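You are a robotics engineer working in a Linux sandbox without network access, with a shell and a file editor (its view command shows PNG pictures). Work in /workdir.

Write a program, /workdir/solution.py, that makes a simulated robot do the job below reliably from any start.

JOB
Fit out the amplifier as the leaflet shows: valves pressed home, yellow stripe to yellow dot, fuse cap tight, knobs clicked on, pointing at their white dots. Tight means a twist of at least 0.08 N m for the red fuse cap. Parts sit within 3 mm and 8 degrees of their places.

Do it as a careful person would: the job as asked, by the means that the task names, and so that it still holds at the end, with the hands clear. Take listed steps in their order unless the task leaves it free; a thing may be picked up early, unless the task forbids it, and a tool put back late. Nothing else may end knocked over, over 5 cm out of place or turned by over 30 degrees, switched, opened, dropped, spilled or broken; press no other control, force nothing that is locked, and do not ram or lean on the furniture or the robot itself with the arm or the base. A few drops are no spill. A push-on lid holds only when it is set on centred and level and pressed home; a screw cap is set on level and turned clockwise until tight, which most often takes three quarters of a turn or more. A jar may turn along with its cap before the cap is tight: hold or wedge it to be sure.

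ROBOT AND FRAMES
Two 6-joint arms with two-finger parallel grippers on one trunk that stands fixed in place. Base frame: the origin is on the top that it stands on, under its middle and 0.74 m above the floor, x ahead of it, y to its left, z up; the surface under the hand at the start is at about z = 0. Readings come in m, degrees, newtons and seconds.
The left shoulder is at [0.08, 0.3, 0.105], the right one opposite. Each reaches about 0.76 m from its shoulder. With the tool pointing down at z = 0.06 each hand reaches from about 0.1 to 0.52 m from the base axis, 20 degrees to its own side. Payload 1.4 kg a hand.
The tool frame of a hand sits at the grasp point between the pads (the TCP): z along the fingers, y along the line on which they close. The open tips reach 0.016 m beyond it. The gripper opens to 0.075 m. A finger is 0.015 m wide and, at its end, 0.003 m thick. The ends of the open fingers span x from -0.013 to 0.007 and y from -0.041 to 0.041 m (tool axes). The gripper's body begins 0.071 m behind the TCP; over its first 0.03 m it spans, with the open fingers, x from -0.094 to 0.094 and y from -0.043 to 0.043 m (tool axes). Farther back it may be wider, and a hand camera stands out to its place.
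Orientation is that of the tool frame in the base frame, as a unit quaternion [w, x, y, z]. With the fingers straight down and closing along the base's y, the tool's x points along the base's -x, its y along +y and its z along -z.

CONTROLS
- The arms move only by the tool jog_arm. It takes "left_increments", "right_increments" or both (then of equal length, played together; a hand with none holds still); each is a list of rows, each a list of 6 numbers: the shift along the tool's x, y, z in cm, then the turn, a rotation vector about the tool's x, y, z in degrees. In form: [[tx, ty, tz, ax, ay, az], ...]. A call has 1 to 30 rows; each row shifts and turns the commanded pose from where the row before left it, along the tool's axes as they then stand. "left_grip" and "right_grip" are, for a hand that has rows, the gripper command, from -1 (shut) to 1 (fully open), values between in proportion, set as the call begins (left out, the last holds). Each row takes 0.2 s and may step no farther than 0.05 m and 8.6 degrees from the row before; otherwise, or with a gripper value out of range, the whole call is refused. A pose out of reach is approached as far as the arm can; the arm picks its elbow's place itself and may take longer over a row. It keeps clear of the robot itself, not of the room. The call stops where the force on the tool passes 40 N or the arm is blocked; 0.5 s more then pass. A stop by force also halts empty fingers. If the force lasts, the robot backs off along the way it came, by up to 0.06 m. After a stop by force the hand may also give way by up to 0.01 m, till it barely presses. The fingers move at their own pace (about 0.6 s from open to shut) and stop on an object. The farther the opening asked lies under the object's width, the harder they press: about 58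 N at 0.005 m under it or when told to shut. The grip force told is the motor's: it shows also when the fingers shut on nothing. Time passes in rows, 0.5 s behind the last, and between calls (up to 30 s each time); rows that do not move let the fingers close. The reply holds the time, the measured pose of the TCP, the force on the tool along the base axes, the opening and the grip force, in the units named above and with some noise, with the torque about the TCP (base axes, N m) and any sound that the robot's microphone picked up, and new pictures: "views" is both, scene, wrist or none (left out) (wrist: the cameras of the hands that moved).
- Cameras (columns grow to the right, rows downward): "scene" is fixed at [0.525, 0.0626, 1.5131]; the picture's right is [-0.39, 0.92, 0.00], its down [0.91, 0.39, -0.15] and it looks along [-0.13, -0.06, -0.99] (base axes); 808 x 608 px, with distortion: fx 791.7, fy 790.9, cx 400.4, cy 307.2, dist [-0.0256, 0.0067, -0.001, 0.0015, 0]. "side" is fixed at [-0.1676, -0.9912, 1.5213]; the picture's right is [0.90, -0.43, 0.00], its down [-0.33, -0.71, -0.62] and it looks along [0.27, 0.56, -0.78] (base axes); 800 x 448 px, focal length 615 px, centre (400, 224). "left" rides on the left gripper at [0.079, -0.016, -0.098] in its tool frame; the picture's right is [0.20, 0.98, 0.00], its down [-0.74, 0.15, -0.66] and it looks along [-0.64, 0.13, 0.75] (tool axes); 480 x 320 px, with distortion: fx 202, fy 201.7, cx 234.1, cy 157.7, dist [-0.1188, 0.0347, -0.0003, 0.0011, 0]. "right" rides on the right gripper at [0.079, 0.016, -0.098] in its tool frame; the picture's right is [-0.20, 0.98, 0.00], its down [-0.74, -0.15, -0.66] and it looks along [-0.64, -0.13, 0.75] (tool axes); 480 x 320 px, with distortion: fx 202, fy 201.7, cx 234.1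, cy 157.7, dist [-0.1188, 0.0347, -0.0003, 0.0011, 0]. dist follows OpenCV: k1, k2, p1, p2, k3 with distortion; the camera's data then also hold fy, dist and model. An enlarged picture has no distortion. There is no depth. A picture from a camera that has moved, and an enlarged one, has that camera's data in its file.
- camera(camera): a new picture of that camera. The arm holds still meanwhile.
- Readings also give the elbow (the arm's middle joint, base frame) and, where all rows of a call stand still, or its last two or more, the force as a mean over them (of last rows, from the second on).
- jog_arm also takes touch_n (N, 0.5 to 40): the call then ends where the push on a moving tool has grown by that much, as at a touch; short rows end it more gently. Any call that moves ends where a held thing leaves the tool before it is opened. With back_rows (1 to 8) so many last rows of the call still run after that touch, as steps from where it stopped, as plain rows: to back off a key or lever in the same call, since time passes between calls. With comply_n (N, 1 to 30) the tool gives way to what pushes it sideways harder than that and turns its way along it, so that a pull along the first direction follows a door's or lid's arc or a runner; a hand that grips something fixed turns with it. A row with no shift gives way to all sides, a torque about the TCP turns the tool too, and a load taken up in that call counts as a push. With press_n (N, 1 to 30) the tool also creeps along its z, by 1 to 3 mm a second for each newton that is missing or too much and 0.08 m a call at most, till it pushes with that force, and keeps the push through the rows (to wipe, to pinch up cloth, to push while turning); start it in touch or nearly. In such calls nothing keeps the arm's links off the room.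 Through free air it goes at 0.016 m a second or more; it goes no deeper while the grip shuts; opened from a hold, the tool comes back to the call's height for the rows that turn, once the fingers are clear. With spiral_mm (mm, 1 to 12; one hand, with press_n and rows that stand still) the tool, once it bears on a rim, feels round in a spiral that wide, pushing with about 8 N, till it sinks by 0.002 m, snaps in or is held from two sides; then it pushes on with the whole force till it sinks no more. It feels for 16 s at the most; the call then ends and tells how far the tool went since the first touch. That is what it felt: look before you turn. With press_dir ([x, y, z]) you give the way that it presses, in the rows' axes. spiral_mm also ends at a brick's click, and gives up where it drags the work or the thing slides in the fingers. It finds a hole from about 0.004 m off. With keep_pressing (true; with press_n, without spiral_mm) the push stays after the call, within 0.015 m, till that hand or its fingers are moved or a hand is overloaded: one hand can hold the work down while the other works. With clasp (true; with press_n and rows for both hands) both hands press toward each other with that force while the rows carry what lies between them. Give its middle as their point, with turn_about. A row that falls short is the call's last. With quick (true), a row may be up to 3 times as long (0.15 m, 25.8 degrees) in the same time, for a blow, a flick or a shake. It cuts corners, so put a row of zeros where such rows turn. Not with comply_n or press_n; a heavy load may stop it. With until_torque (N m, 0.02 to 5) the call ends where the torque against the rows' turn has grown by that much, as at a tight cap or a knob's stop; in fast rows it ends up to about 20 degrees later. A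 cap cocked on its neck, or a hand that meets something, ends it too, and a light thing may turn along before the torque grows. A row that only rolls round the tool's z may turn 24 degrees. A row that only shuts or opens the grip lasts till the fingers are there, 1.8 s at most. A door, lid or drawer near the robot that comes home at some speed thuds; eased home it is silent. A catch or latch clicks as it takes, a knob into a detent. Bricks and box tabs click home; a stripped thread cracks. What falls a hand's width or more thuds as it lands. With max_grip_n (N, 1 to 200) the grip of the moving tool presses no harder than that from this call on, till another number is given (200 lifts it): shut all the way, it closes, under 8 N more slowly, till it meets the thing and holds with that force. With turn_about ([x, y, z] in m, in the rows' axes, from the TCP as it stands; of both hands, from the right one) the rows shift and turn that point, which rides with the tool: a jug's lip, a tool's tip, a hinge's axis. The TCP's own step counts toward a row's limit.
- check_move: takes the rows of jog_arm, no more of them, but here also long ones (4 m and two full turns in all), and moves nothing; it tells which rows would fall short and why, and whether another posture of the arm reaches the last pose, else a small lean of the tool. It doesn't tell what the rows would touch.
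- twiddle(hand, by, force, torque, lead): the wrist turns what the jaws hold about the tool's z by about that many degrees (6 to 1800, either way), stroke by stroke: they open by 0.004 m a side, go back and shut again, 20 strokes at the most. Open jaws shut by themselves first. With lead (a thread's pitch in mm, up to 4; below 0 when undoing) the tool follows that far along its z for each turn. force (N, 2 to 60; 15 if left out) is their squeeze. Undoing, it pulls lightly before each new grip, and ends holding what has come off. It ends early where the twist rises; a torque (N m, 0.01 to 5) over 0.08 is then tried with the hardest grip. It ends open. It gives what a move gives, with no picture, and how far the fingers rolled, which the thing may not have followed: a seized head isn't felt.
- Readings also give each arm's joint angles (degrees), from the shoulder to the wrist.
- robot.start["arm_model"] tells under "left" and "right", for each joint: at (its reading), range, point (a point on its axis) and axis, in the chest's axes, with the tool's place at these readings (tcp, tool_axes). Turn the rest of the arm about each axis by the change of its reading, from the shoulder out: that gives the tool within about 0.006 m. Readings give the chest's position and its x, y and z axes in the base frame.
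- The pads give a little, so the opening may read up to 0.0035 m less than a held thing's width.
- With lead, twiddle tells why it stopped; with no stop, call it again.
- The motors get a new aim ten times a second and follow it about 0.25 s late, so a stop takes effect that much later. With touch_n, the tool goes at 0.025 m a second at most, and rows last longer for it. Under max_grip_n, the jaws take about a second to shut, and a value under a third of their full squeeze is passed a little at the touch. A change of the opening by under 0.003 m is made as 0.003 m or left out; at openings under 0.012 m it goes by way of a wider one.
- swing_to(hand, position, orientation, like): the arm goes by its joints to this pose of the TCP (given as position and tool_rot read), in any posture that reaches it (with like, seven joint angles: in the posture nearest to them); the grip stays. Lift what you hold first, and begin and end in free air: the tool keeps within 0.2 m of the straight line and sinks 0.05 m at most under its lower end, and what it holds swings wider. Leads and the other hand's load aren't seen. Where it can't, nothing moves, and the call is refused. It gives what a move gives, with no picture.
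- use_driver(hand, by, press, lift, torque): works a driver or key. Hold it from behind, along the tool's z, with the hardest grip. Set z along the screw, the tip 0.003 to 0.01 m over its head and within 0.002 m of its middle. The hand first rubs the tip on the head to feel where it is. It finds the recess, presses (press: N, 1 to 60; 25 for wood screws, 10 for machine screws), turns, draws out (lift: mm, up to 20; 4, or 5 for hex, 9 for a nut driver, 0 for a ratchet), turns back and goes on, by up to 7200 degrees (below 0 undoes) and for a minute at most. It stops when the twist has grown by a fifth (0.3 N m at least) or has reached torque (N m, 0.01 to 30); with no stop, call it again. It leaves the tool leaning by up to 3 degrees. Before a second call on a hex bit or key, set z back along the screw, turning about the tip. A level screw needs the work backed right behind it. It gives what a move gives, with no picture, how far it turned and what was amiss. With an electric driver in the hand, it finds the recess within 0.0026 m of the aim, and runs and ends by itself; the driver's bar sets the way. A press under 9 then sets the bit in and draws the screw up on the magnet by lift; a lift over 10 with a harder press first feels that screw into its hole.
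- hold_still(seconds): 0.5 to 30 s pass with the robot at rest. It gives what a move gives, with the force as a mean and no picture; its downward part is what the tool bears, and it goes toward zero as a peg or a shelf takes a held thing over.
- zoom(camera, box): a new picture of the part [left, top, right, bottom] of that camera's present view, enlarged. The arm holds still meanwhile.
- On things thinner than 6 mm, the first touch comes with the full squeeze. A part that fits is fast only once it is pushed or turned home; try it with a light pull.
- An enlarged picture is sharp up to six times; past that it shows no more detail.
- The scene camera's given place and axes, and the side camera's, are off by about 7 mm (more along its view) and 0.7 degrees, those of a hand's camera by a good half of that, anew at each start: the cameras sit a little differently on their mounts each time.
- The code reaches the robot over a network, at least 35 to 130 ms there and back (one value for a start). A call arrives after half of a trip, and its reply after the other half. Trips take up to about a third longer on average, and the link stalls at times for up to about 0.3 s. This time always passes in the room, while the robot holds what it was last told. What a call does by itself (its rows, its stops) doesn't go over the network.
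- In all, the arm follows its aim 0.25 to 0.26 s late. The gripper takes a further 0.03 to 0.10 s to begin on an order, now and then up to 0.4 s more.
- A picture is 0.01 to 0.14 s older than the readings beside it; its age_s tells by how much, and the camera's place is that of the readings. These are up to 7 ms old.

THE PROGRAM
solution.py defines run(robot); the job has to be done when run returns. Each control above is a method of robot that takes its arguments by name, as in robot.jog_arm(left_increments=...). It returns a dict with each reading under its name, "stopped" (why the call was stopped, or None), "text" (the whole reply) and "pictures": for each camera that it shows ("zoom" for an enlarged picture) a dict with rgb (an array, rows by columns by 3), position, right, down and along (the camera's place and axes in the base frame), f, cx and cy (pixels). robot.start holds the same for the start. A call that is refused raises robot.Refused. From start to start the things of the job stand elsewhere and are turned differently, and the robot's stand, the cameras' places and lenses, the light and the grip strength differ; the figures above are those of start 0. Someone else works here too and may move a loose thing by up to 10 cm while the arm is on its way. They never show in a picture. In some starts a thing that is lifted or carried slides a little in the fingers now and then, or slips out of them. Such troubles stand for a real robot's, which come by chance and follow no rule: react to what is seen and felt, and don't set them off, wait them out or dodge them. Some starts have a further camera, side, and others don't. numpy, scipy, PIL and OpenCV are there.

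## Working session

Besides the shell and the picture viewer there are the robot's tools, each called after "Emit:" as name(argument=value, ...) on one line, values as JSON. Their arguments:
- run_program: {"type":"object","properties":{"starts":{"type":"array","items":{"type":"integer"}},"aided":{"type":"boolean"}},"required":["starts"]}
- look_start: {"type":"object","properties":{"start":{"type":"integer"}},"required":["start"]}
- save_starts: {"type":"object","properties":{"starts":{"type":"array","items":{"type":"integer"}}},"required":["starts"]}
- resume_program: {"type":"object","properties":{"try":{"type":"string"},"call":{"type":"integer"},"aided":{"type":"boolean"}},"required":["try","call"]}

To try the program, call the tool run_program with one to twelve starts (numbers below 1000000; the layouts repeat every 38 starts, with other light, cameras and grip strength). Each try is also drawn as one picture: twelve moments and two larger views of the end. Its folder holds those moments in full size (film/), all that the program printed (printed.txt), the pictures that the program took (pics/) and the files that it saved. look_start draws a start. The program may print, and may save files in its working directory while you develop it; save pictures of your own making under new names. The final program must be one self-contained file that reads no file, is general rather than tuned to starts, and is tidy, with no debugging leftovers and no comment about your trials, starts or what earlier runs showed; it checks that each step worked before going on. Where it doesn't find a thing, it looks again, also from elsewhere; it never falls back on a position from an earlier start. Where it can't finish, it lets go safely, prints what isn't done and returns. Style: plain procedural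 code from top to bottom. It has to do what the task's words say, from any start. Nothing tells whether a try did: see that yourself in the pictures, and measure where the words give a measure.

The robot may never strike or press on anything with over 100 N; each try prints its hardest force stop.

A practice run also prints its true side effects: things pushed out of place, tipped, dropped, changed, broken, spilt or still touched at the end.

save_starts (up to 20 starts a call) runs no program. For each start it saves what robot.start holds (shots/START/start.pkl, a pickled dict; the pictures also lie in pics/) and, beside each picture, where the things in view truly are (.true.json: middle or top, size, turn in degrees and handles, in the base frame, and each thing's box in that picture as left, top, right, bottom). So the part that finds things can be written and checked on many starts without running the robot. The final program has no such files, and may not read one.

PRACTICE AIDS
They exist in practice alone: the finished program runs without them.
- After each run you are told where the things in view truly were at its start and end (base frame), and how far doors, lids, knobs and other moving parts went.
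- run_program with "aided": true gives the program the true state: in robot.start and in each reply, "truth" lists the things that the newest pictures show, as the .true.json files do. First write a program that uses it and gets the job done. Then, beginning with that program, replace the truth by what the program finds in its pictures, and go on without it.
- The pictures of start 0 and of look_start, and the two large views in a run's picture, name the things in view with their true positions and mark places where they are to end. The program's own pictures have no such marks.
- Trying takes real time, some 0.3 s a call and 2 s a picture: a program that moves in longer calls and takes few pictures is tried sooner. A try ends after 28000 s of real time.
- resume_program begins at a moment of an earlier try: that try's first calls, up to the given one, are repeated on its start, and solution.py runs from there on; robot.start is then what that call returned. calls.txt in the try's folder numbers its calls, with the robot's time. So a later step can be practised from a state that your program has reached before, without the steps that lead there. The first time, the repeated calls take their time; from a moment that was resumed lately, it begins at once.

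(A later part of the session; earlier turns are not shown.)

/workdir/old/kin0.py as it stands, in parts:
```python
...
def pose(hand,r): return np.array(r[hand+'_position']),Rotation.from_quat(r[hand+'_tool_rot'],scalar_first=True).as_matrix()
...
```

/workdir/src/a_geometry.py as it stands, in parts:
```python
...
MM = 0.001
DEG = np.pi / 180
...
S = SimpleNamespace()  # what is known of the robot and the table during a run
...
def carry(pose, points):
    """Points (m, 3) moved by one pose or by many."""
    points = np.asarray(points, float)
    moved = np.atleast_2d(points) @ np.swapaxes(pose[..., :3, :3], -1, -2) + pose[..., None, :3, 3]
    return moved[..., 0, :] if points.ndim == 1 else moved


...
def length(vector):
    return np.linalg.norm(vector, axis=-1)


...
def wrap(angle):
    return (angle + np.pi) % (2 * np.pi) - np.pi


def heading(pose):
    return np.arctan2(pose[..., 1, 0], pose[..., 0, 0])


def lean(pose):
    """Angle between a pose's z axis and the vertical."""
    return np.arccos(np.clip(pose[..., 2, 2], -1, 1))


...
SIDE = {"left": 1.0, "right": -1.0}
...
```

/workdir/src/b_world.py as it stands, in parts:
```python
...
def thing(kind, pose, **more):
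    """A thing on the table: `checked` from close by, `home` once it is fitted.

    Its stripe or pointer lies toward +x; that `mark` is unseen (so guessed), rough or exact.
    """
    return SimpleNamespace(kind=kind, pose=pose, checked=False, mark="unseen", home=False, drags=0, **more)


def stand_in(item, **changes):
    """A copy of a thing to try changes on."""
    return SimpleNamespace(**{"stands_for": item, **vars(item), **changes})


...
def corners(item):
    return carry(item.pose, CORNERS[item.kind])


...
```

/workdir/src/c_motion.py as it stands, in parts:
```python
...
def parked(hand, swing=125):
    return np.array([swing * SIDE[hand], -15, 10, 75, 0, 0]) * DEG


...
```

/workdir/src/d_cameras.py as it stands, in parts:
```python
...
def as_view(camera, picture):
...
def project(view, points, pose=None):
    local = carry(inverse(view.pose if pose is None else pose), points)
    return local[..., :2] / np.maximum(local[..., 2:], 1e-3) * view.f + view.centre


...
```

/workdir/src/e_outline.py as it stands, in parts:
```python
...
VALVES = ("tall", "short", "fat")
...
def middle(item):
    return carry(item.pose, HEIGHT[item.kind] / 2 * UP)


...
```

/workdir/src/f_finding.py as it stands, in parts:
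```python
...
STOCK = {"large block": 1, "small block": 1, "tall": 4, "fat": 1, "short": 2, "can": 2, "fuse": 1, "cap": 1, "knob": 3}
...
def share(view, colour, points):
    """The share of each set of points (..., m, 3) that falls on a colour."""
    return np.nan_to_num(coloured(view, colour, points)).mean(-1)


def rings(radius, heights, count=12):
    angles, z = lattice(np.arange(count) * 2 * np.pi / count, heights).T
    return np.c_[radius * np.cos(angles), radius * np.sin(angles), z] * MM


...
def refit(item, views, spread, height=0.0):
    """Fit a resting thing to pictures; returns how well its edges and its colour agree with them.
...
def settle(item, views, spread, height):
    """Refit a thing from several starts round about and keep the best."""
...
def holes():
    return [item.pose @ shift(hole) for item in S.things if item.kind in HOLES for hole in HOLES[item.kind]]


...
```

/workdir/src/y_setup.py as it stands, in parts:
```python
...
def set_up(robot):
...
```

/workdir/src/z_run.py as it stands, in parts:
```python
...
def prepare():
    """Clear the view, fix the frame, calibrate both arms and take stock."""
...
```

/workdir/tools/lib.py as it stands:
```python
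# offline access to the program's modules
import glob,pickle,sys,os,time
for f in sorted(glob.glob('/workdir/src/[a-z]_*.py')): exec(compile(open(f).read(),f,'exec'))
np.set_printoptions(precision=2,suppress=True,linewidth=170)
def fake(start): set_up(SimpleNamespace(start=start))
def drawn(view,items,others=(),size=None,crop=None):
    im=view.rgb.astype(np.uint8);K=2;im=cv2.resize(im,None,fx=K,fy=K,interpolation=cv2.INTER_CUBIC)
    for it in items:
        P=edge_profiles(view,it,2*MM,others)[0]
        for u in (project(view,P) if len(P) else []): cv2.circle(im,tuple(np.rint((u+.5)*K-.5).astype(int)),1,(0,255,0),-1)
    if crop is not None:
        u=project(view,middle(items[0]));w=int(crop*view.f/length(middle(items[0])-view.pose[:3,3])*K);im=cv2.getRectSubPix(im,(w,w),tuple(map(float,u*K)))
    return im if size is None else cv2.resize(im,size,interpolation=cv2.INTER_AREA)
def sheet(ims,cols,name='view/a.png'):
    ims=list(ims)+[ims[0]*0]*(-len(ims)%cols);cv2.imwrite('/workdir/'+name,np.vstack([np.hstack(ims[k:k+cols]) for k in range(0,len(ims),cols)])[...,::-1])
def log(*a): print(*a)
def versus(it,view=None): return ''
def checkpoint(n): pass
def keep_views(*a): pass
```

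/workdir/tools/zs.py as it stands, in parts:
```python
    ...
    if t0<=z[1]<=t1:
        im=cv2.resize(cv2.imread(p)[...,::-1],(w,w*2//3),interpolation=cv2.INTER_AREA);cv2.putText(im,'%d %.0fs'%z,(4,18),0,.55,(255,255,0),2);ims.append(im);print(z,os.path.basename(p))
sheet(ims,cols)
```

```bash
cd /workdir; cat src/e_outline.py; cat dev/harness.py | head -70
```

```text
# ---------------------------------------------------------------- fitting outlines to pictures

# What shows of each round part, in mm.  Sides: height and radius at both ends, and a
# weight; rims: height, radius and a weight.
VALVE_SIDES, VALVE_RIMS = [(1.5, 15.7, 19, 15.75, 2.0), (-10, 4, -2, 4, 0.3)], [(0.3, 15.65, 1.5)]
SIDES = {
    "tall": VALVE_SIDES + [(25, 14.2, 80, 14.3, 0.5)],
    "short": VALVE_SIDES + [(25, 13.4, 48, 13.5, 0.5)],
    "fat": VALVE_SIDES + [(26, 15.4, 53, 21.7, 0.5), (63, 21.6, 80, 15.6, 0.4), (83, 15.5, 92, 15.5, 0.3)],
    "can": [(2, 19.45, 74, 19.45, 0.7)],
    "knob": [(1, 12.1, 16.5, 12.1, 1.0)],
    "cap": [(4, 13, 22, 13, 1.0)],
    "fuse": [(1, 3.05, 6, 3.05, 1.0), (8, 2.9, 24, 2.9, 0.5), (26, 3.05, 31, 3.05, 2.0)],
}
RIMS = {
    "tall": VALVE_RIMS + [(20.1, 15.8, 0.4), (32.3, 12.3, 0.5), (75, 12.3, 0.4)],
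    "short": VALVE_RIMS + [(19.4, 15.9, 0.5), (26.3, 11.8, 0.4), (45.1, 11.5, 0.4)],
    "fat": VALVE_RIMS + [(20.3, 15.7, 0.6), (35.3, 13.4, 0.4), (84, 13, 0.4)],
    "can": [(0, 19.4, 0.7), (79, 17.3, 1.0), (79, 6.7, 3.0)],
    "knob": [(0.3, 12.1, 1.0), (17.4, 11.9, 1.0)],
    "cap": [(0, 12.4, 1.0), (25.6, 12.1, 1.0)],
    "fuse": [(0.4, 2.95, 1.0), (25.5, 3.0, 1.0), (31.6, 2.95, 1.0)],
}
DOMES = {"tall": (82.5, 13.7, 6.3, 0.8), "short": (50, 13.1, 7, 0.8), "fat": (93, 14, 8, 0.8)}
HEIGHT = {"tall": 91 * MM, "short": 58 * MM, "fat": 102 * MM, "can": 79 * MM, "knob": 18 * MM, "cap": 26 * MM,
          "fuse": 32 * MM, "large block": BLOCK_TOP, "small block": BLOCK_TOP}
VALVES = ("tall", "short", "fat")
OPAQUE = {kind: [rod(15.3, 0.6, 19.5), rod(13.8, 1, 21.5), rod(6, 26, z), rod(radius - 1.5, z, z + 4)]
          for kind, (z, radius, _, _) in DOMES.items()}
OPAQUE.update(can=[rod(18.5, 0.5, 75), rod(16.5, 70, 78.5)], knob=[rod(11.4, 0.5, 17.3)], cap=[rod(11.9, 0.5, 25.3)],
              fuse=[rod(2.6, 0.5, 31.4)])
OPAQUE.update({kind: [(centre, half - 0.5 * MM, 0) for centre, half, _ in SOLIDS[kind]] for kind in HOLES})


def middle(item):
    return carry(item.pose, HEIGHT[item.kind] / 2 * UP)


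def circle(z, radius, weight, x=0.0, y=0.0):
    angle = np.linspace(0, 2 * np.pi, int(2.5 * radius) + 6, endpoint=False)
    cos, sin, one = np.cos(angle), np.sin(angle), np.ones(len(angle))
    return np.c_[x + radius * cos, y + radius * sin, z * one, -sin, cos, 0 * one, weight * one]


def block_edges(kind):
    x, y, _ = SOLIDS[kind][0][1] / MM
    rows = [lattice(np.arange(4 - x, x, 5), (-y, y), (0, 18), [1], [0], [0], [0.5]),
            lattice((-x, x), np.arange(4 - y, y, 5), (0, 18), [0], [1], [0], [0.5])]
    rows += [circle(18, 10.25, 1.0, *hole[:2] / MM) for hole in HOLES[kind]]
    return rows + [circle(18, 4, 0.5, *FUSE_HOLE[:2] / MM)] * (kind == "small block")


def dome_edge(eye, z, radius, rise, weight):
    stretch = np.array([radius, radius, rise])
    toward = unit((eye - z * UP) / stretch)
    level = unit(np.cross(toward, [1e-6, 0, 1]))
    axes = np.array([level, np.cross(toward, level), toward])
    rows = circle(0, radius, weight)
    points, tangents = rows[:, :3] / radius @ axes * stretch, unit(rows[:, 3:6] @ axes * stretch)
    return np.c_[points + z * UP, tangents, rows[:, 6]][points[:, 2] > -1]


def round_edges(kind, eye):
    away, azimuth = np.hypot(*eye[:2]), np.arctan2(eye[1], eye[0])
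    rows = [circle(*rim) for rim in RIMS[kind]] + ([dome_edge(eye, *DOMES[kind])] if kind in DOMES else [])
    for z0, r0, z1, r1, weight in SIDES[kind]:
        slope = (r1 - r0) / (z1 - z0)
        grazing = (r0 - slope * (z0 - eye[2])) / max(away, 1e-6)
        if abs(grazing) < 0.9:
            z = np.linspace(z0, z1, int((z1 - z0) / 2.5) + 2)
            for angle in azimuth + np.array([-1, 1]) * np.arccos(grazing):
                out = np.array([np.cos(angle), np.sin(angle), 0])
                points = np.outer(r0 + slope * (z - z0), out) + np.outer(z, UP)
                rows.append(np.c_[points, np.tile(unit(slope * out + UP), (len(z), 1)), np.full(len(z), weight)])
        elif abs(slope) > 0.1:
            rows.append(circle(*((z0, r0) if r0 > r1 else (z1, r1)), weight))
    return rows


def outline(kind, eye):
    """Points on the edges that an eye (in the thing's frame) sees, their tangents and weights."""
    rows = np.vstack(block_edges(kind) if kind in HOLES else round_edges(kind, eye / MM))
    return rows[:, :3] * MM, rows[:, 3:6], rows[:, 6]


def robot_balls(view):
    """Balls in the world that cover the robot as it stands when a picture is taken."""
    found = []
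    for hand, arm in S.arm.items():
        frames = true_frames(hand, view.joints if hand == view.camera else arm.joints)
        groups = [(6, finger_balls(arm.opening)), (6, body_balls(hand)[:-1 if hand == view.camera else None])]
        groups += [(k, np.array(balls) * MM) for k, balls in ARM_BALLS.items() if hand != view.camera]
        groups += [(k, lattice([0], [0], heights, [radius]) * MM)
                   for k, heights, radius in ((0, (-75, -45), 36), (1, (0, 45, 95), 44))]
        found += [np.c_[carry(frames[k], balls[:, :3]), balls[:, 3] * 1.15 + MM] for k, balls in groups]
    return np.vstack(found)


def toward_eye(view, points):
    """Steps from each point toward a view's camera."""
    return points[:, None] + unit(view.pose[:3, 3] - points)[:, None] * np.geomspace(1.5 * MM, 0.12, 20)[:, None]


def facing(view, points, item):
    """Which points an item's own body leaves in sight."""
    return solid_distance(OPAQUE[item.kind], carry(inverse(item.pose), toward_eye(view, points))).min(1) > 0


def in_sight(view, points, others=()):
    """Which points lie in a picture, hidden neither by the robot nor by these things."""
    if len(points) > 2000:
        return in_batches(lambda some: in_sight(view, some, others), points, 2000)
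    eye = view.pose[:3, 3]
    centres = view.robot[:, :3] - eye
    along = unit(points - eye) @ centres.T
    seen = ~((along > 0) & (along < length(points - eye)[:, None])
             & ((centres ** 2).sum(1) - along ** 2 < view.robot[:, 3] ** 2)).any(1)
    seen &= (np.abs(project(view, points) + 0.5 - view.size / 2) < view.size / 2 - 3).all(1)
    if others and seen.any():
        seen[seen] = gap(toward_eye(view, points[seen]), np.zeros(1), others, -1.0, 0.0) > -MM
    return seen


def edge_profiles(view, item, reach, others):
    """How strong an edge the picture has across each visible point of an item's outline.

    Returns the points, the directions across, weights, strengths from 0 to 1 at 49
    offsets within the reach, and the weights of the points that other things hide.
    """
    eye = view.pose[:3, 3]
    points, tangents, weights = outline(item.kind, carry(inverse(item.pose), eye))
    points, tangents = carry(item.pose, points), tangents @ item.pose[:3, :3].T
    across = np.cross(tangents, unit(points - eye))
    weights, across = weights * length(across), unit(across)
    front, seen = facing(view, points, item), in_sight(view, points, others)
    covered = weights[front & ~seen]
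    points, tangents, across, weights = (column[front & seen] for column in (points, tangents, across, weights))
    if not len(points):
        return points, across, weights, np.zeros((0, 49)), covered
    step, pixel = reach / 24, length(points - eye).mean() / view.f
    fine = int(np.ceil(step / pixel))
    blur = max(1.0 * pixel, 0.7 * step, 0.2 * MM)
    offsets = np.arange(-28 * fine, 28 * fine + 1) * step / fine
    grid = (points[:, None, None] + tangents[:, None, None] * np.linspace(-0.9, 0.9, 5)[:, None, None] * MM
            + across[:, None, None] * offsets[:, None])
    colours = np.log(sample(view, grid).mean(1) + 25)
    slope = length(ndimage.gaussian_filter1d(colours, blur * fine / step, axis=1, order=1)) * blur * fine / step
    strength = np.nan_to_num(slope[:, 4 * fine:-4 * fine:fine])
    return points, across, weights, strength / (strength + 0.06), covered


def fit_outline(item, views, frame, doubt, others):
    """Move an item till its outline lies on the pictures' edges.

    `doubt` tells how far it may shift along and turn about the axes of `frame`.
    Returns the new pose and how well edges back the outline there, from 0 to 1.
    """
    doubt, state = np.array(doubt, float), np.zeros(6)
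    trial = thing(item.kind, item.pose)
    spread = max(doubt[:3].max(), doubt[3:].max() * HEIGHT[item.kind] / 2)
    for reach, stepper in ((max(3 * spread, 4 * MM), best_step), (3.5 * MM, best_step), (2 * MM, fine_step),
                           (2 * MM, fine_step), (2 * MM, None)):
        points, across, weights, strength, covered = map(
            np.concatenate, zip(*(edge_profiles(view, trial, reach, others) for view in views)))
        if weights.sum() < 6:
            return item.pose, 0.0
        if stepper:
            centre = carry(frame, doubt[:3] * state[:3])
            effect = np.c_[across @ frame[:3, :3], np.cross(points - centre, across) @ frame[:3, :3]] * doubt
            state = state + stepper(effect / (reach / 24), weights, strength, state)
            trial.pose = frame @ from_vector(doubt * state) @ inverse(frame) @ item.pose
    crests = (strength[:, 1:-1] > strength[:, :-2]) & (strength[:, 1:-1] >= strength[:, 2:])
    hits = (strength[:, 1:-1] * crests * np.exp(-0.5 * (np.arange(-23, 24) / 7) ** 2)).max(1)
    return trial.pose, hits @ weights / max(weights.sum(), 0.7 * (weights.sum() + covered.sum()))


def best_step(effect, weights, strength, state):
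    """Random search, ever narrower, for the change of state that gathers most edge strength."""
    best = np.zeros(6)
    rows = np.arange(len(effect))
    shape = np.linalg.cholesky(np.linalg.inv(np.eye(6) + (effect.T * weights) @ effect / weights.sum() / 14 ** 2))
    for width in (1.0, 0.6, 0.35, 0.2, 0.1):
        smooth = ndimage.gaussian_filter1d(strength, 2.5 * width, axis=1)
        smooth[:, [0, -1]] = strength.mean(1, keepdims=True)
        steps = best + np.vstack([np.zeros(6), S.random.normal(0, width, (800, 6)) @ shape.T])
        gathered = smooth[rows, np.clip(np.rint(steps @ effect.T).astype(int) + 24, 0, 48)] @ weights
        best = steps[(gathered - 0.25 * ((state + steps) ** 2).sum(1)).argmax()]
    return best


def fine_step(effect, weights, strength, state):
    """Robust least-squares change of state toward the nearest strong edges."""
    rows = np.arange(len(effect))
    place = np.clip((strength * np.exp(-0.5 * ((np.arange(49) - 24) / 16) ** 2)).argmax(1), 1, 47)
    for _ in range(3):
        a, b, c = (strength[rows, place + k] for k in (-1, 0, 1))
        place = np.clip(place + (c > b) * 1 - (a > b), 1, 47)
    offsets = place - 24 + np.clip((a - c) / np.minimum(2 * (a - 2 * b + c), -1e-6), -1, 1)
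    change = np.zeros(6)
    for scale in (10, 6, 3.6, 3.6):
        trust = weights * (b / 6) ** 2 / (1 + ((offsets - effect @ change) / scale) ** 2)
        change = np.linalg.solve((effect.T * trust) @ effect + np.eye(6), (effect.T * trust) @ offsets - state)
    return change


# ======== development harness (not in the final program)
import pickle, time, traceback, os, glob, re
np.set_printoptions(precision=1, suppress=True, linewidth=200)
LOG = open('log.txt', 'w')
PEAK = [200]
def log(*a):
    rss = __import__('resource').getrusage(0).ru_maxrss >> 10
    if rss > PEAK[0] + 40: PEAK[0] = rss; print('[%d] RSS %d before %s' % (getattr(S, 'calls', 0), rss, a[0]), file=LOG)
    print(re.sub(r'np\.float\d+|np\.', '', ' '.join(['[%d]' % getattr(S, 'calls', 0)] + [('%.2f' % x if isinstance(x, (float, np.floating)) else str(x)) for x in a])), file=LOG, flush=True)
WALL = {}; LIMIT = 3000
class Counted:
    def __init__(self, robot):
        self.robot, self.start, self.Refused = robot, robot.start, robot.Refused
    def __getattr__(self, name):
        def call(**k):
            S.calls += 1
            if S.reply['t'] > LIMIT if hasattr(S, 'reply') else 0: raise RuntimeError('time limit')
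            t0 = time.time(); r = getattr(self.robot, name)(**k)
            w = WALL.setdefault(name, [0, 0]); w[0] += 1; w[1] += time.time() - t0
            if r.get('truth'):
                S.truth = r['truth']
                for t in S.truth:
                    if 'chassis' in t['name']: S.true_chassis = t
            if r.get('stopped') or r.get('heard') not in (None, 'snap'): log('  !!', name, r.get('stopped'), r.get('heard'))
            return r
        return call
def checkpoint(name):
    pickle.dump({k: v for k, v in vars(S).items() if k != 'robot'}, open(f'ck_{S.calls}.pkl', 'wb'))
def restore(robot, path):
    vars(S).update(pickle.load(open('/workdir/' + path, 'rb')))
    S.robot = Counted(robot); S.strayed = getattr(S, "strayed", set())
TRUE_NAME = {'tall':'tall v','fat':'fat v','short':'short v','can':'screen','knob':'knob','cap':'fuse cap','large block':'large','small block':'small','fuse':'cartr'}
def snap(it, view):
    w = SimpleNamespace(**vars(view)); w.rgb = view.rgb.astype(np.uint8); w.colours = {}
    os.makedirs('v', exist_ok=True)
    pickle.dump((w, it.kind, it.pose, [(o.kind, o.pose) for o in solid_things(it) if length(o.pose[:3, 3] - it.pose[:3, 3]) > .008 or o.kind != it.kind], getattr(S, 'truth', None)), open('v/%d.pkl' % S.calls, 'wb'))
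def versus(it, view=None):
    if view: snap(it, view)
    if not getattr(S, 'truth', None) or not hasattr(S, 'true_chassis'): return ''
    c = S.true_chassis; F = S.chassis.pose @ inverse(shift([*c['centre'][:2], 0]) @ turn(2, c['yaw'] * DEG))
    mine = carry(it.pose, [0, 0, (HEIGHT[it.kind] - .013 * (it.kind in VALVES)) / 2])
    T = [t for t in S.truth if TRUE_NAME[it.kind] in t['name']]
    if not T: return '| no truth'
    t = min(T, key=lambda t: length(carry(F, np.array(t['centre'])) - mine))
    s = '| err %s lean %.0f/%.0f' % ((mine - carry(F, np.array(t['centre']))) * 1000, lean(it.pose) / DEG, t['tilt'])
    if it.kind in MARKED and lean(it.pose) < .2: s += ' spin %.0f' % (wrap(heading(it.pose) - heading(F) - (t['yaw'] + (90 if it.kind == 'knob' else -90)) * DEG) / DEG)
    return s
def keep(name, o):
    pickle.dump(o, open(name + '.pkl', 'wb'))
PATIENCE = 4
def work(kinds=PARTS):
    try:
        for kind, seat in seats():
            if kind in kinds:
                fit_part(kind, S.chassis.pose @ seat)
    except Setback as e: print('GAVE UP', e); log('GAVE UP', e)
    for hand in SIDE: withdraw(hand)
def begin(robot):
    S.calls = 0; set_up(Counted(robot)); S.truth = robot.start.get('truth')
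    for t in S.truth or []:
        if 'chassis' in t['name']: S.true_chassis = t
def guarded(f):
    t0 = time.process_time()
    try: f()
    except Exception:
        log(traceback.format_exc()); print(traceback.format_exc()[-300:])
    checkpoint('end'); log('END t', S.reply['t'], 'cpu', time.process_time() - t0, 'rss', __import__('resource').getrusage(0).ru_maxrss >> 10, {k: (n, round(w)) for k, (n, w) in WALL.items()})
def keep_views(name, views, item=None):
```

```bash
cd /workdir; cat > tools/replay.py <<'E'
"""usage: replay.py RUN [solution file] -- replays a run's preparation from its saved pictures; saves data/rp_RUN.pkl"""
import sys,json,re
exec(open('/workdir/tools/lib.py').read());exec(open('/workdir/tools/mock.py').read())
def run_pics(run):
    f='/workdir/runs/'+run
    calls=[l.split() for l in open(f+'/calls.txt') if l[0].isdigit()];zs=[(int(c[0]),float(c[1])) for c in calls if c[3]=='zoom']
    pics=sorted(glob.glob(f+'/pics/*zoom*.png'),key=lambda p:int(re.findall(r'\d+',os.path.basename(p))[0]))
    return [(c,t,p) for (c,t),p in zip(zs,pics)]
def picture(p):
    j=json.load(open(p[:-4]+'.json'));j['rgb']=cv2.imread(p)[...,::-1].copy();return j
class Done(Exception):pass
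class Replay(Mock):
    def __init__(self,start,run):
        super().__init__(start);self.pics=run_pics(run);self.k=0
    def zoom(self,camera,box):
        c,t,p=self.pics[self.k];self.k+=1;j=picture(p);S.calls=c
        P=S.scene_pose if camera=='scene' else self.T[camera]@S.arm[camera].mount
        if length(P[:3,3]-j['position'])>.04: raise Done('diverged at call %d (%s, off %.3f)'%(c,camera,length(P[:3,3]-j['position'])))
        return {'pictures':{'zoom':j}}
def log(*a): print('[%d]'%getattr(S,'calls',0),*a,flush=True)
def save(name): pickle.dump({k:v for k,v in vars(S).items() if k!='robot'},open('/workdir/data/'+name,'wb'))
def listing():
    for it in S.things:
        if it.kind in STOCK: print('  ',it.kind,middle(it)*100,'lean',round(lean(it.pose)/DEG),it.mark,'scan %.2f'%getattr(it,'score',0),getattr(it,'scores',''))
if __name__=='__main__':
    run=sys.argv[1];n=run.split('start')[1]
    set_up(Replay(pickle.load(open('/workdir/shots/%s/start.pkl'%n,'rb')),run))
    def checkpoint(name): save('rp_%s_cal.pkl'%run);log('calibrated')
    try: prepare()
    except Done as e: print(e)
    listing();save('rp_%s.pkl'%run)
E
export OMP_NUM_THREADS=1 OPENBLAS_NUM_THREADS=1; (timeout 550 python3 tools/replay.py 052_start273 > /tmp/r273.txt 2>&1 &  timeout 550 python3 tools/replay.py 052_start279 > /tmp/r279.txt 2>&1; wait); cat /tmp/r273.txt /tmp/r279.txt | cut -c1-220
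```

```text
[66] calibrated
[86] scan scene ta72 fa61 fu87 ca60 ca59 kn73 ta73 kn72 ta65 ta65 sh65 sh61 ca60 missing ['knob']
[95] inspect tall 4 [np.float64(0.65)] 0.65 unseen (np.float64(0.36), np.float64(0.34), -136)  
[99] inspect tall 2 [np.float64(0.57)] 0.57 exact (np.float64(1.0), np.float64(0.46), -19)  
[103] inspect tall 2 [np.float64(0.61)] 0.61 exact (np.float64(1.0), np.float64(0.65), 1)  
[107] inspect short 2 [np.float64(0.57)] 0.58 exact (np.float64(1.0), np.float64(0.41), -6)  
[109] inspect tall 1 [np.float64(0.66), np.float64(0.36), np.float64(0.4)] 0.66 exact (np.float64(1.0), np.float64(0.79), 90)  
[111] inspect fat 1 [np.float64(0.34), np.float64(0.31), np.float64(0.55)] 0.55 exact (np.float64(1.0), np.float64(0.64), 90)  
[114] inspect knob 1 [np.float64(0.68)] 0.68 exact (np.float32(1.31), np.float64(0.56), 120)  
[118] inspect short 2 [np.float64(0.59)] 0.59 exact (np.float64(0.01), np.float64(0.01), 14)  
[120] inspect cap 1 [np.float64(0.75)] 0.75 unseen 0  
[122] inspect fuse 1 [np.float64(0.61)] 0.61 unseen 0  
[124] inspect can 1 [np.float64(0.67)] 0.67 unseen 0  
[126] inspect can 1 [np.float64(0.59)] 0.59 unseen 0  
[128] inspect knob 1 [np.float64(0.62)] 0.62 exact (np.float32(1.31), np.float64(0.48), -156)  
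[141] scan scene kn69 missing []
[144] inspect knob 1 [np.float64(0.6)] 0.6 exact (np.float32(1.04), np.float64(0.47), -107)  
   small block [ 45.16 -40.9    0.9 ] lean 0 unseen scan 0.76 
   large block [38.17  8.85  0.9 ] lean 0 unseen scan 0.69 
   tall [38.23  5.66  6.35] lean 0 exact scan 0.72 [np.float64(0.6613057615220982), np.float64(0.364906347718472), np.float64(0.3970413889667974)]
   fat [45.    5.16  6.9 ] lean 0 exact scan 0.61 [np.float64(0.3353894441050707), np.float64(0.3054540620867604), np.float64(0.5458603921852391)]
   fuse [ 46.05 -43.98   2.  ] lean 0 unseen scan 0.87 [np.float64(0.614421555625995)]
   can [ 35.63 -45.38   3.95] lean 0 unseen scan 0.60 [np.float64(0.5905948870340768)]
   can [ 10.99 -44.42   3.95] lean 0 unseen scan 0.60 [np.float64(0.6654832485955355)]
   knob [ 32.31 -51.45   0.9 ] lean 0 exact scan 0.74 [np.float64(0.6214536641986663)]
   tall [31.43 30.5   1.4 ] lean 92 unseen scan 0.73 [np.float64(0.6536914857208561)]
   knob [ 24.87 -31.85   0.9 ] lean 0 exact scan 0.73 [np.float64(0.679037712454638)]
   tall [47.33 23.97  1.55] lean 92 exact scan 0.66 [np.float64(0.5699180297512025)]
   tall [40.52 22.9   1.63] lean 91 exact scan 0.66 [np.float64(0.6090482002944366)]
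   short [17.31 10.44  2.02] lean 98 exact scan 0.65 [np.float64(0.5715450875343631)]
   short [ 42.41 -31.52   1.47] lean 95 exact scan 0.61 [np.float64(0.5940259557911474)]
   cap [ 26.55 -41.77   1.3 ] lean 0 unseen scan 0.61 [np.float64(0.7510525808053776)]
   knob [ 18.68 -30.46   0.9 ] lean 0 exact scan 0.70 [np.float64(0.5960972117933626)]
[74] calibrated
[93] scan scene ta75 ca62 kn75 ca59 kn71 ta70 kn69 fu68 ta67 sh67 fa64 ta62 ca53 missing ['short']
[97] inspect tall 2 [np.float64(0.57)] 0.58 unseen (np.float64(0.46), np.float64(0.13), 100)  
[101] inspect tall 2 [np.float64(0.61)] 0.61 exact (np.float64(1.0), np.float64(0.61), 82)  
[105] inspect tall 2 [np.float64(0.52)] 0.6 exact (np.float64(0.99), np.float64(0.14), 16)  
[108] inspect tall 1 [np.float64(0.61), np.float64(0.31), np.float64(0.33)] 0.61 exact (np.float64(1.0), np.float64(0.34), 89)  
[112] inspect fat 2 [np.float64(0.55)] 0.55 exact (np.float64(0.0), np.float64(-0.51), 0)  
[114] inspect knob 1 [np.float64(0.67)] 0.67 exact (np.float32(1.33), np.float64(0.67), -53)  
[116] inspect can 1 [np.float64(0.57)] 0.58 unseen 0  
[119] inspect knob 1 [np.float64(0.65)] 0.65 exact (np.float32(1.12), np.float64(0.47), 27)  
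[125] inspect knob 3 [np.float64(0.4)] 0.4 exact (np.float32(1.36), np.float64(0.68), 10)  
[129] inspect short 2 [np.float64(0.63)] 0.63 unseen (np.float64(0.0), np.float64(-0.6), 0)  
[131] inspect cap 1 [np.float64(0.74)] 0.74 unseen 0  
[133] inspect fuse 1 [np.float64(0.66)] 0.66 unseen 0  
[136] inspect can 1 [np.float64(0.64)] 0.64 unseen 0  
[148] scan scene sh42 missing []
[156] inspect short 3 [np.float64(0.38)] 0.38 unseen (np.float64(0.0), np.float64(-0.86), 0)  
   small block [ 43.99 -61.18   0.9 ] lean 0 unseen scan 0.77 
   large block [36.12 -9.96  0.9 ] lean 0 unseen scan 0.71 
   tall [ 36.01 -13.4    6.35] lean 0 exact scan 0.76 [np.float64(0.612542876610625), np.float64(0.3111433975678107), np.float64(0.3260511163177437)]
   can [ 12.67 -50.97   3.95] lean 0 unseen scan 0.63 [np.float64(0.5748833636419789)]
   knob [ 28.2  -57.44   0.9 ] lean 0 exact scan 0.75 [np.float64(0.6532501376923496)]
   can [ 34.38 -69.2    3.95] lean 0 unseen scan 0.59 [np.float64(0.6420028708290741)]
   knob [ 11.81 -59.4    0.9 ] lean 0 exact scan 0.71 [np.float64(0.4004232926114949)]
   tall [37.01  1.18  1.51] lean 91 unseen scan 0.70 [np.float64(0.5749382239862905)]
   knob [ 11.07 -41.71   0.9 ] lean 0 exact scan 0.70 [np.float64(0.6721761498952948)]
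   fuse [ 43.61 -64.52   2.  ] lean 0 unseen scan 0.69 [np.float64(0.6561828883881491)]
   tall [24.99  1.48  1.52] lean 93 exact scan 0.67 [np.float64(0.6123231900185838)]
   short [ 37.98 -61.18   1.57] lean 99 unseen scan 0.67 [np.float64(0.6339828043766595)]
   fat [55.14 -9.81  2.11] lean 97 exact scan 0.65 [np.float64(0.5463018490563795)]
   tall [46.91  4.72  1.57] lean 92 exact scan 0.62 [np.float64(0.5224923278159787)]
   cap [ 20.14 -63.54   1.3 ] lean 0 unseen scan 0.54 [np.float64(0.7376973990639568)]
   short [22.95 39.13  0.97] lean 88 unseen scan 0.42 [np.float64(0.38382439876793445)]
```

```bash
cd /workdir; cat > tools/zw.py <<'E'
"""usage: zw.py RUN t0 t1 [cols] [width] -- contact sheet of wrist pictures and whole scene pictures"""
import sys
src=open('/workdir/tools/replay.py').read().split("if __name__")[0];exec(src)
t0,t1=map(float,sys.argv[2:4]);cols=int(sys.argv[4]);w=int(sys.argv[5]);ims=[]
for c,t,p in run_pics(sys.argv[1]):
    if t0<=t<=t1:
        j=picture(p)
        if j['position'][2]>.9 and j['f']>1000: continue
        im=cv2.resize(j['rgb'],(w,w*2//3),interpolation=cv2.INTER_AREA);cv2.putText(im,'%d %.0fs'%(c,t),(4,14),0,.45,(255,255,0),2);ims.append(im)
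print(len(ims));sheet(ims,cols)
E
python3 tools/zw.py 052_start273 420 800 8 200
```

```text
78
```

View /workdir/view/a.png

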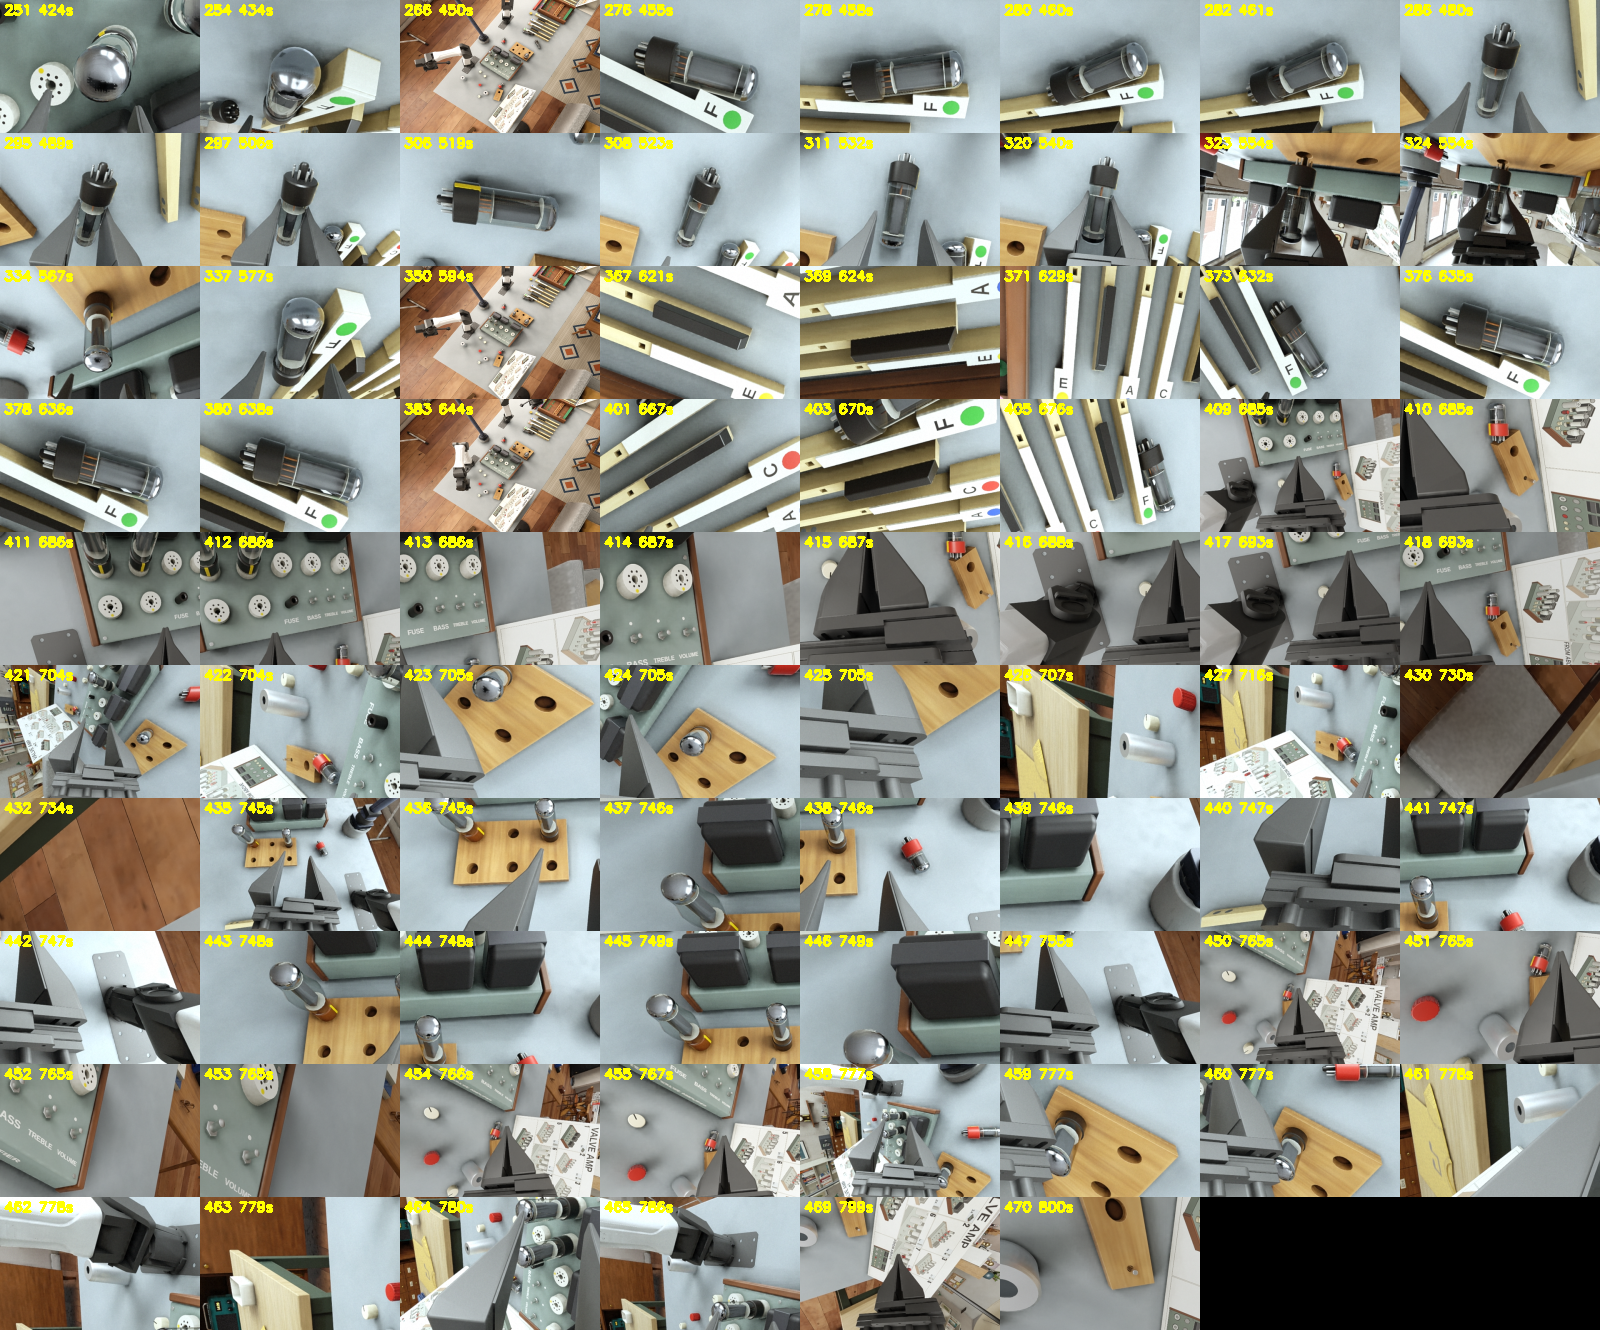

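```bash
cd /workdir; cat > /tmp/t273.py <<'E'
src=open('/workdir/tools/replay.py').read().split("if __name__")[0];exec(src)
vars(S).update(pickle.load(open('/workdir/data/rp_052_start273.pkl','rb')))
pics={c:p for c,t,p in run_pics('052_start273')}
for h in SIDE:S.arm[h].joints=parked(h)
blk=[i for i in S.things if i.kind=='large block'][0]
fat=[i for i in S.things if i.kind=='fat'][0]
S.things=[i for i in S.things if i.kind not in('tall','clutter')]
ims=[]
for c0 in (266,350,790,861):
    for c in range(c0,c0+9):
        if c not in pics: continue
        j=picture(pics[c])
        if j['position'][2]<.9 or j['f']<1000: continue
        v=as_view('scene',j)
        if not (np.abs(project(v,corners(blk))/v.size-.5)<.5).all(): continue
        tr=stand_in(blk);sc=refit(tr,[v],1.5*MM);print(c,'block',round(sc,2),(tr.pose-blk.pose)[:3,3]*1000,wrap(heading(tr.pose)-heading(blk.pose))/DEG)
        tr2=stand_in(blk);sc=settle(tr2,[v],3*MM,0);print(c,'block settle',round(sc,2),(tr2.pose-blk.pose)[:3,3]*1000,wrap(heading(tr2.pose)-heading(blk.pose))/DEG)
        its=[blk]
        for hole in holes():
            rim=carry(hole,rings(13,[.5],24));w=share(v,'wood',rim)
            if w<.75 and length(hole[:3,3]-blk.pose[:3,3])<.1:
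                T=[thing(k,hole) for k in VALVES];s=[refit(t,[v],1.5*MM) for t in T];its.append(T[0])
                print('   hole',hole[:3,3]*100,'wood %.2f'%w,np.round(s,2),(T[0].pose-hole)[:3,3]*1000)
            elif length(hole[:3,3]-blk.pose[:3,3])<.1: print('   hole',hole[:3,3]*100,'wood %.2f'%w)
        ims.append(drawn(v,its,size=(600,600),crop=.27));break
sheet(ims,2)
E
export OMP_NUM_THREADS=1 OPENBLAS_NUM_THREADS=1; python3 /tmp/t273.py
```

```text
268 block 0.81 [-0.02 -0.04  0.  ] -0.016012385243597424
268 block settle 0.81 [-0.02 -0.04  0.  ] -0.01593119768762147
   hole [44.91  5.05  1.8 ] wood 0.08 [0.29 0.24 0.42] [ 0.14 -0.3  -0.  ]
   hole [37.93  5.56  1.8 ] wood 1.00
   hole [30.95  6.07  1.8 ] wood 1.00
   hole [45.39 11.63  1.8 ] wood 1.00
   hole [38.41 12.14  1.8 ] wood 1.00
   hole [31.43 12.65  1.8 ] wood 1.00
352 block 0.74 [ 0.02 -0.05  0.  ] 0.017794257819455588
352 block settle 0.74 [ 0.02 -0.05  0.  ] 0.017923511921552712
   hole [44.91  5.05  1.8 ] wood 0.07 [0.3  0.23 0.42] [ 0.15 -0.3  -0.  ]
   hole [37.93  5.56  1.8 ] wood 1.00
   hole [30.95  6.07  1.8 ] wood 0.57 [0.64 0.24 0.56] [1.19 5.61 0.  ]
   hole [45.39 11.63  1.8 ] wood 1.00
   hole [38.41 12.14  1.8 ] wood 1.00
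   hole [31.43 12.65  1.8 ] wood 1.00
792 block 0.75 [ 0.03 -0.05  0.  ] 0.02137519736989638
792 block settle 0.75 [ 0.03 -0.05  0.  ] 0.021474919539782134
   hole [44.91  5.05  1.8 ] wood 0.07 [0.3  0.23 0.42] [ 0.18 -0.32 -0.  ]
   hole [37.93  5.56  1.8 ] wood 1.00
   hole [30.95  6.07  1.8 ] wood 0.58 [0.64 0.23 0.4 ] [1.2  5.57 0.  ]
   hole [45.39 11.63  1.8 ] wood 1.00
   hole [38.41 12.14  1.8 ] wood 1.00
   hole [31.43 12.65  1.8 ] wood 1.00
863 block 0.75 [ 0.03 -0.04  0.  ] 0.016847417231651004
863 block settle 0.75 [ 0.03 -0.04  0.  ] 0.016887864231773096
   hole [44.91  5.05  1.8 ] wood 0.08 [0.31 0.23 0.42] [ 0.15 -0.31 -0.  ]
   hole [37.93  5.56  1.8 ] wood 1.00
   hole [30.95  6.07  1.8 ] wood 0.58 [0.64 0.25 0.56] [1.21 5.59 0.  ]
   hole [45.39 11.63  1.8 ] wood 1.00
   hole [38.41 12.14  1.8 ] wood 1.00
   hole [31.43 12.65  1.8 ] wood 1.00
```

View /workdir/view/a.png

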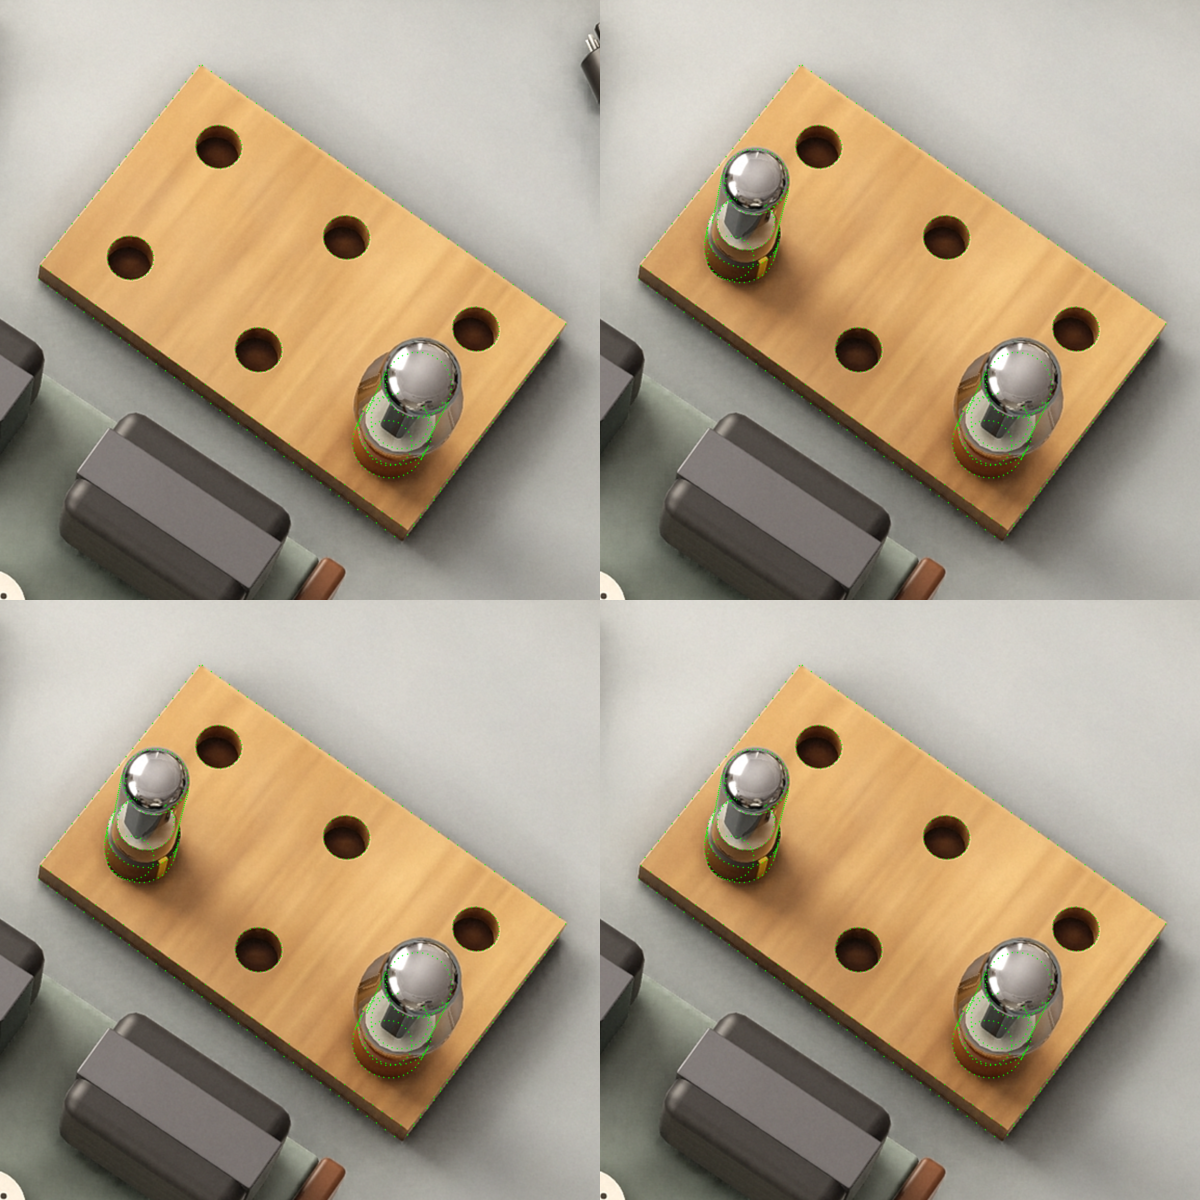

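```bash
cd /workdir; ls runs/*/log.txt | awk -F'[/_]' '{print $2}' | uniq -c | tr '\n' ' '; echo; python3 - <<'E'
import glob,re,collections,numpy as np
R=collections.defaultdict(list)
for f in sorted(glob.glob('runs/0[3-5]*/log.txt')):
    run=int(f[5:8])
    if run<40: continue
    for l in open(f):
        m=re.match(r'\[(\d+)\] inspect (\w+) (\d) \[(.*?)\] (\d\.\d+) .*\| err \[(.*?)\] lean (\d+)/(\d+)',l)
        if m:
            e=np.linalg.norm([float(x) for x in m[6].split()]);R[m[2],'lie' if int(m[7])>10 else 'up',e<8].append((float(m[5]),f[5:-8],m[1],int(e)))
for k in sorted(R):
    v=sorted(R[k]);s=[x[0] for x in v]
    print(k,len(v),np.round(np.percentile(s,[0,2,5,50,95,100]),2))
    print('     ',[x for x in v if x[0]<.47][:10] if k[2] else [x for x in v if x[0]>.3][-10:])
E
```

```text
      2 011       2 012       2 013       1 014       1 015       1 016       1 017       1 018       1 019       1 020       1 021       1 022       1 023      12 024       2 025       1 026       2 027       2 028       2 029       2 030       2 031       2 032       2 033       1 034      12 035      12 036       1 037       1 038       1 039      11 040       1 041      12 042      12 043       8 044      12 045       1 046       1 047       8 050 
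('can', 'lie', np.False_) 67 [0.   0.12 0.22 0.3  0.4  0.49]
      [(0.37, '047_start71', '1902', 553), (0.38, '047_start71', '1375', 664), (0.38, '047_start71', '1886', 403), (0.38, '047_start71', '1969', 390), (0.39, '047_start71', '1934', 571), (0.4, '047_start71', '1248', 550), (0.4, '047_start71', '1916', 571), (0.48, '047_start71', '2500', 818), (0.48, '047_start71', '762', 643), (0.49, '047_start71', '1800', 479)]
('can', 'lie', np.True_) 6 [0.36 0.36 0.37 0.44 0.6  0.64]
      [(0.36, '047_start71', '2414', 3), (0.39, '047_start71', '1333', 2), (0.43, '047_start71', '318', 2), (0.46, '047_start71', '2346', 2), (0.46, '047_start71', '2382', 2)]
('can', 'up', np.True_) 125 [0.48 0.52 0.55 0.63 0.72 0.76]
      []
('cap', 'lie', np.True_) 1 [0.63 0.63 0.63 0.63 0.63 0.63]
      []
('cap', 'up', np.False_) 1 [0.28 0.28 0.28 0.28 0.28 0.28]
      []
('cap', 'up', np.True_) 61 [0.65 0.72 0.72 0.76 0.79 0.8 ]
      []
('fat', 'lie', np.False_) 2 [0.18 0.18 0.18 0.19 0.2  0.2 ]
      []
('fat', 'lie', np.True_) 75 [0.42 0.44 0.48 0.58 0.65 0.67]
      [(0.42, '042_start51', '121', 1), (0.44, '040_start40', '133', 0), (0.45, '040_start51', '111', 3)]
('fat', 'up', np.False_) 4 [0.14 0.14 0.14 0.19 0.21 0.21]
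      []
('fat', 'up', np.True_) 58 [0.32 0.43 0.45 0.56 0.62 0.63]
      [(0.32, '043_start63', '505', 1), (0.43, '045_start82', '543', 1), (0.44, '042_start51', '534', 3), (0.45, '043_start53', '1059', 2), (0.45, '043_start62', '410', 2)]
('fuse', 'up', np.False_) 17 [0.23 0.23 0.24 0.34 0.6  0.6 ]
      [(0.34, '042_start50', '827', 8), (0.5, '047_start71', '337', 14), (0.51, '042_start50', '957', 22), (0.52, '047_start71', '2529', 13), (0.56, '042_start50', '937', 16), (0.57, '042_start54', '784', 20), (0.57, '047_start71', '2552', 15), (0.6, '042_start54', '792', 21), (0.6, '047_start71', '2559', 16)]
('fuse', 'up', np.True_) 62 [0.34 0.36 0.58 0.63 0.67 0.68]
      [(0.34, '042_start50', '841', 6), (0.36, '042_start50', '875', 7), (0.38, '042_start50', '813', 5)]
('knob', 'lie', np.True_) 2 [0.62 0.62 0.62 0.63 0.64 0.64]
      []
('knob', 'up', np.True_) 192 [0.38 0.52 0.55 0.66 0.73 0.77]
      [(0.38, '043_start53', '162', 0), (0.39, '050_start51', '120', 2)]
('short', 'lie', np.False_) 18 [0.08 0.09 0.11 0.22 0.43 0.59]
      [(0.31, '050_start14', '154', 18), (0.4, '042_start67', '93', 529), (0.59, '045_start86', '110', 8)]
('short', 'lie', np.True_) 104 [0.5  0.53 0.56 0.64 0.7  0.71]
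      []
('short', 'up', np.False_) 1 [0.21 0.21 0.21 0.21 0.21 0.21]
      []
('short', 'up', np.True_) 99 [0.23 0.26 0.5  0.68 0.72 0.74]
      [(0.23, '050_start29', '795', 0), (0.24, '050_start29', '931', 4), (0.26, '050_start29', '875', 0), (0.32, '050_start29', '725', 0)]
('tall', 'lie', np.False_) 84 [0.05 0.1  0.11 0.28 0.4  0.49]
      [(0.37, '043_start53', '578', 198), (0.37, '043_start67', '96', 298), (0.37, '045_start77', '375', 142), (0.37, '045_start86', '544', 535), (0.37, '050_start14', '301', 231), (0.4, '050_start14', '327', 220), (0.43, '050_start29', '488', 298), (0.44, '050_start14', '107', 38), (0.45, '045_start86', '221', 205), (0.49, '042_start54', '108', 8)]
('tall', 'lie', np.True_) 211 [0.37 0.52 0.54 0.62 0.68 0.7 ]
      [(0.37, '045_start77', '99', 5)]
('tall', 'up', np.False_) 27 [0.12 0.13 0.13 0.17 0.25 0.28]
      []
('tall', 'up', np.True_) 205 [0.22 0.27 0.34 0.65 0.71 0.74]
      [(0.22, '050_start29', '840', 0), (0.25, '050_start29', '879', 4), (0.26, '050_start29', '871', 0), (0.26, '050_start29', '951', 6), (0.27, '050_start29', '935', 0), (0.29, '050_start29', '774', 1), (0.29, '050_start29', '973', 0), (0.32, '050_start29', '745', 0), (0.33, '050_start29', '732', 0), (0.33, '050_start29', '751', 0)]
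```

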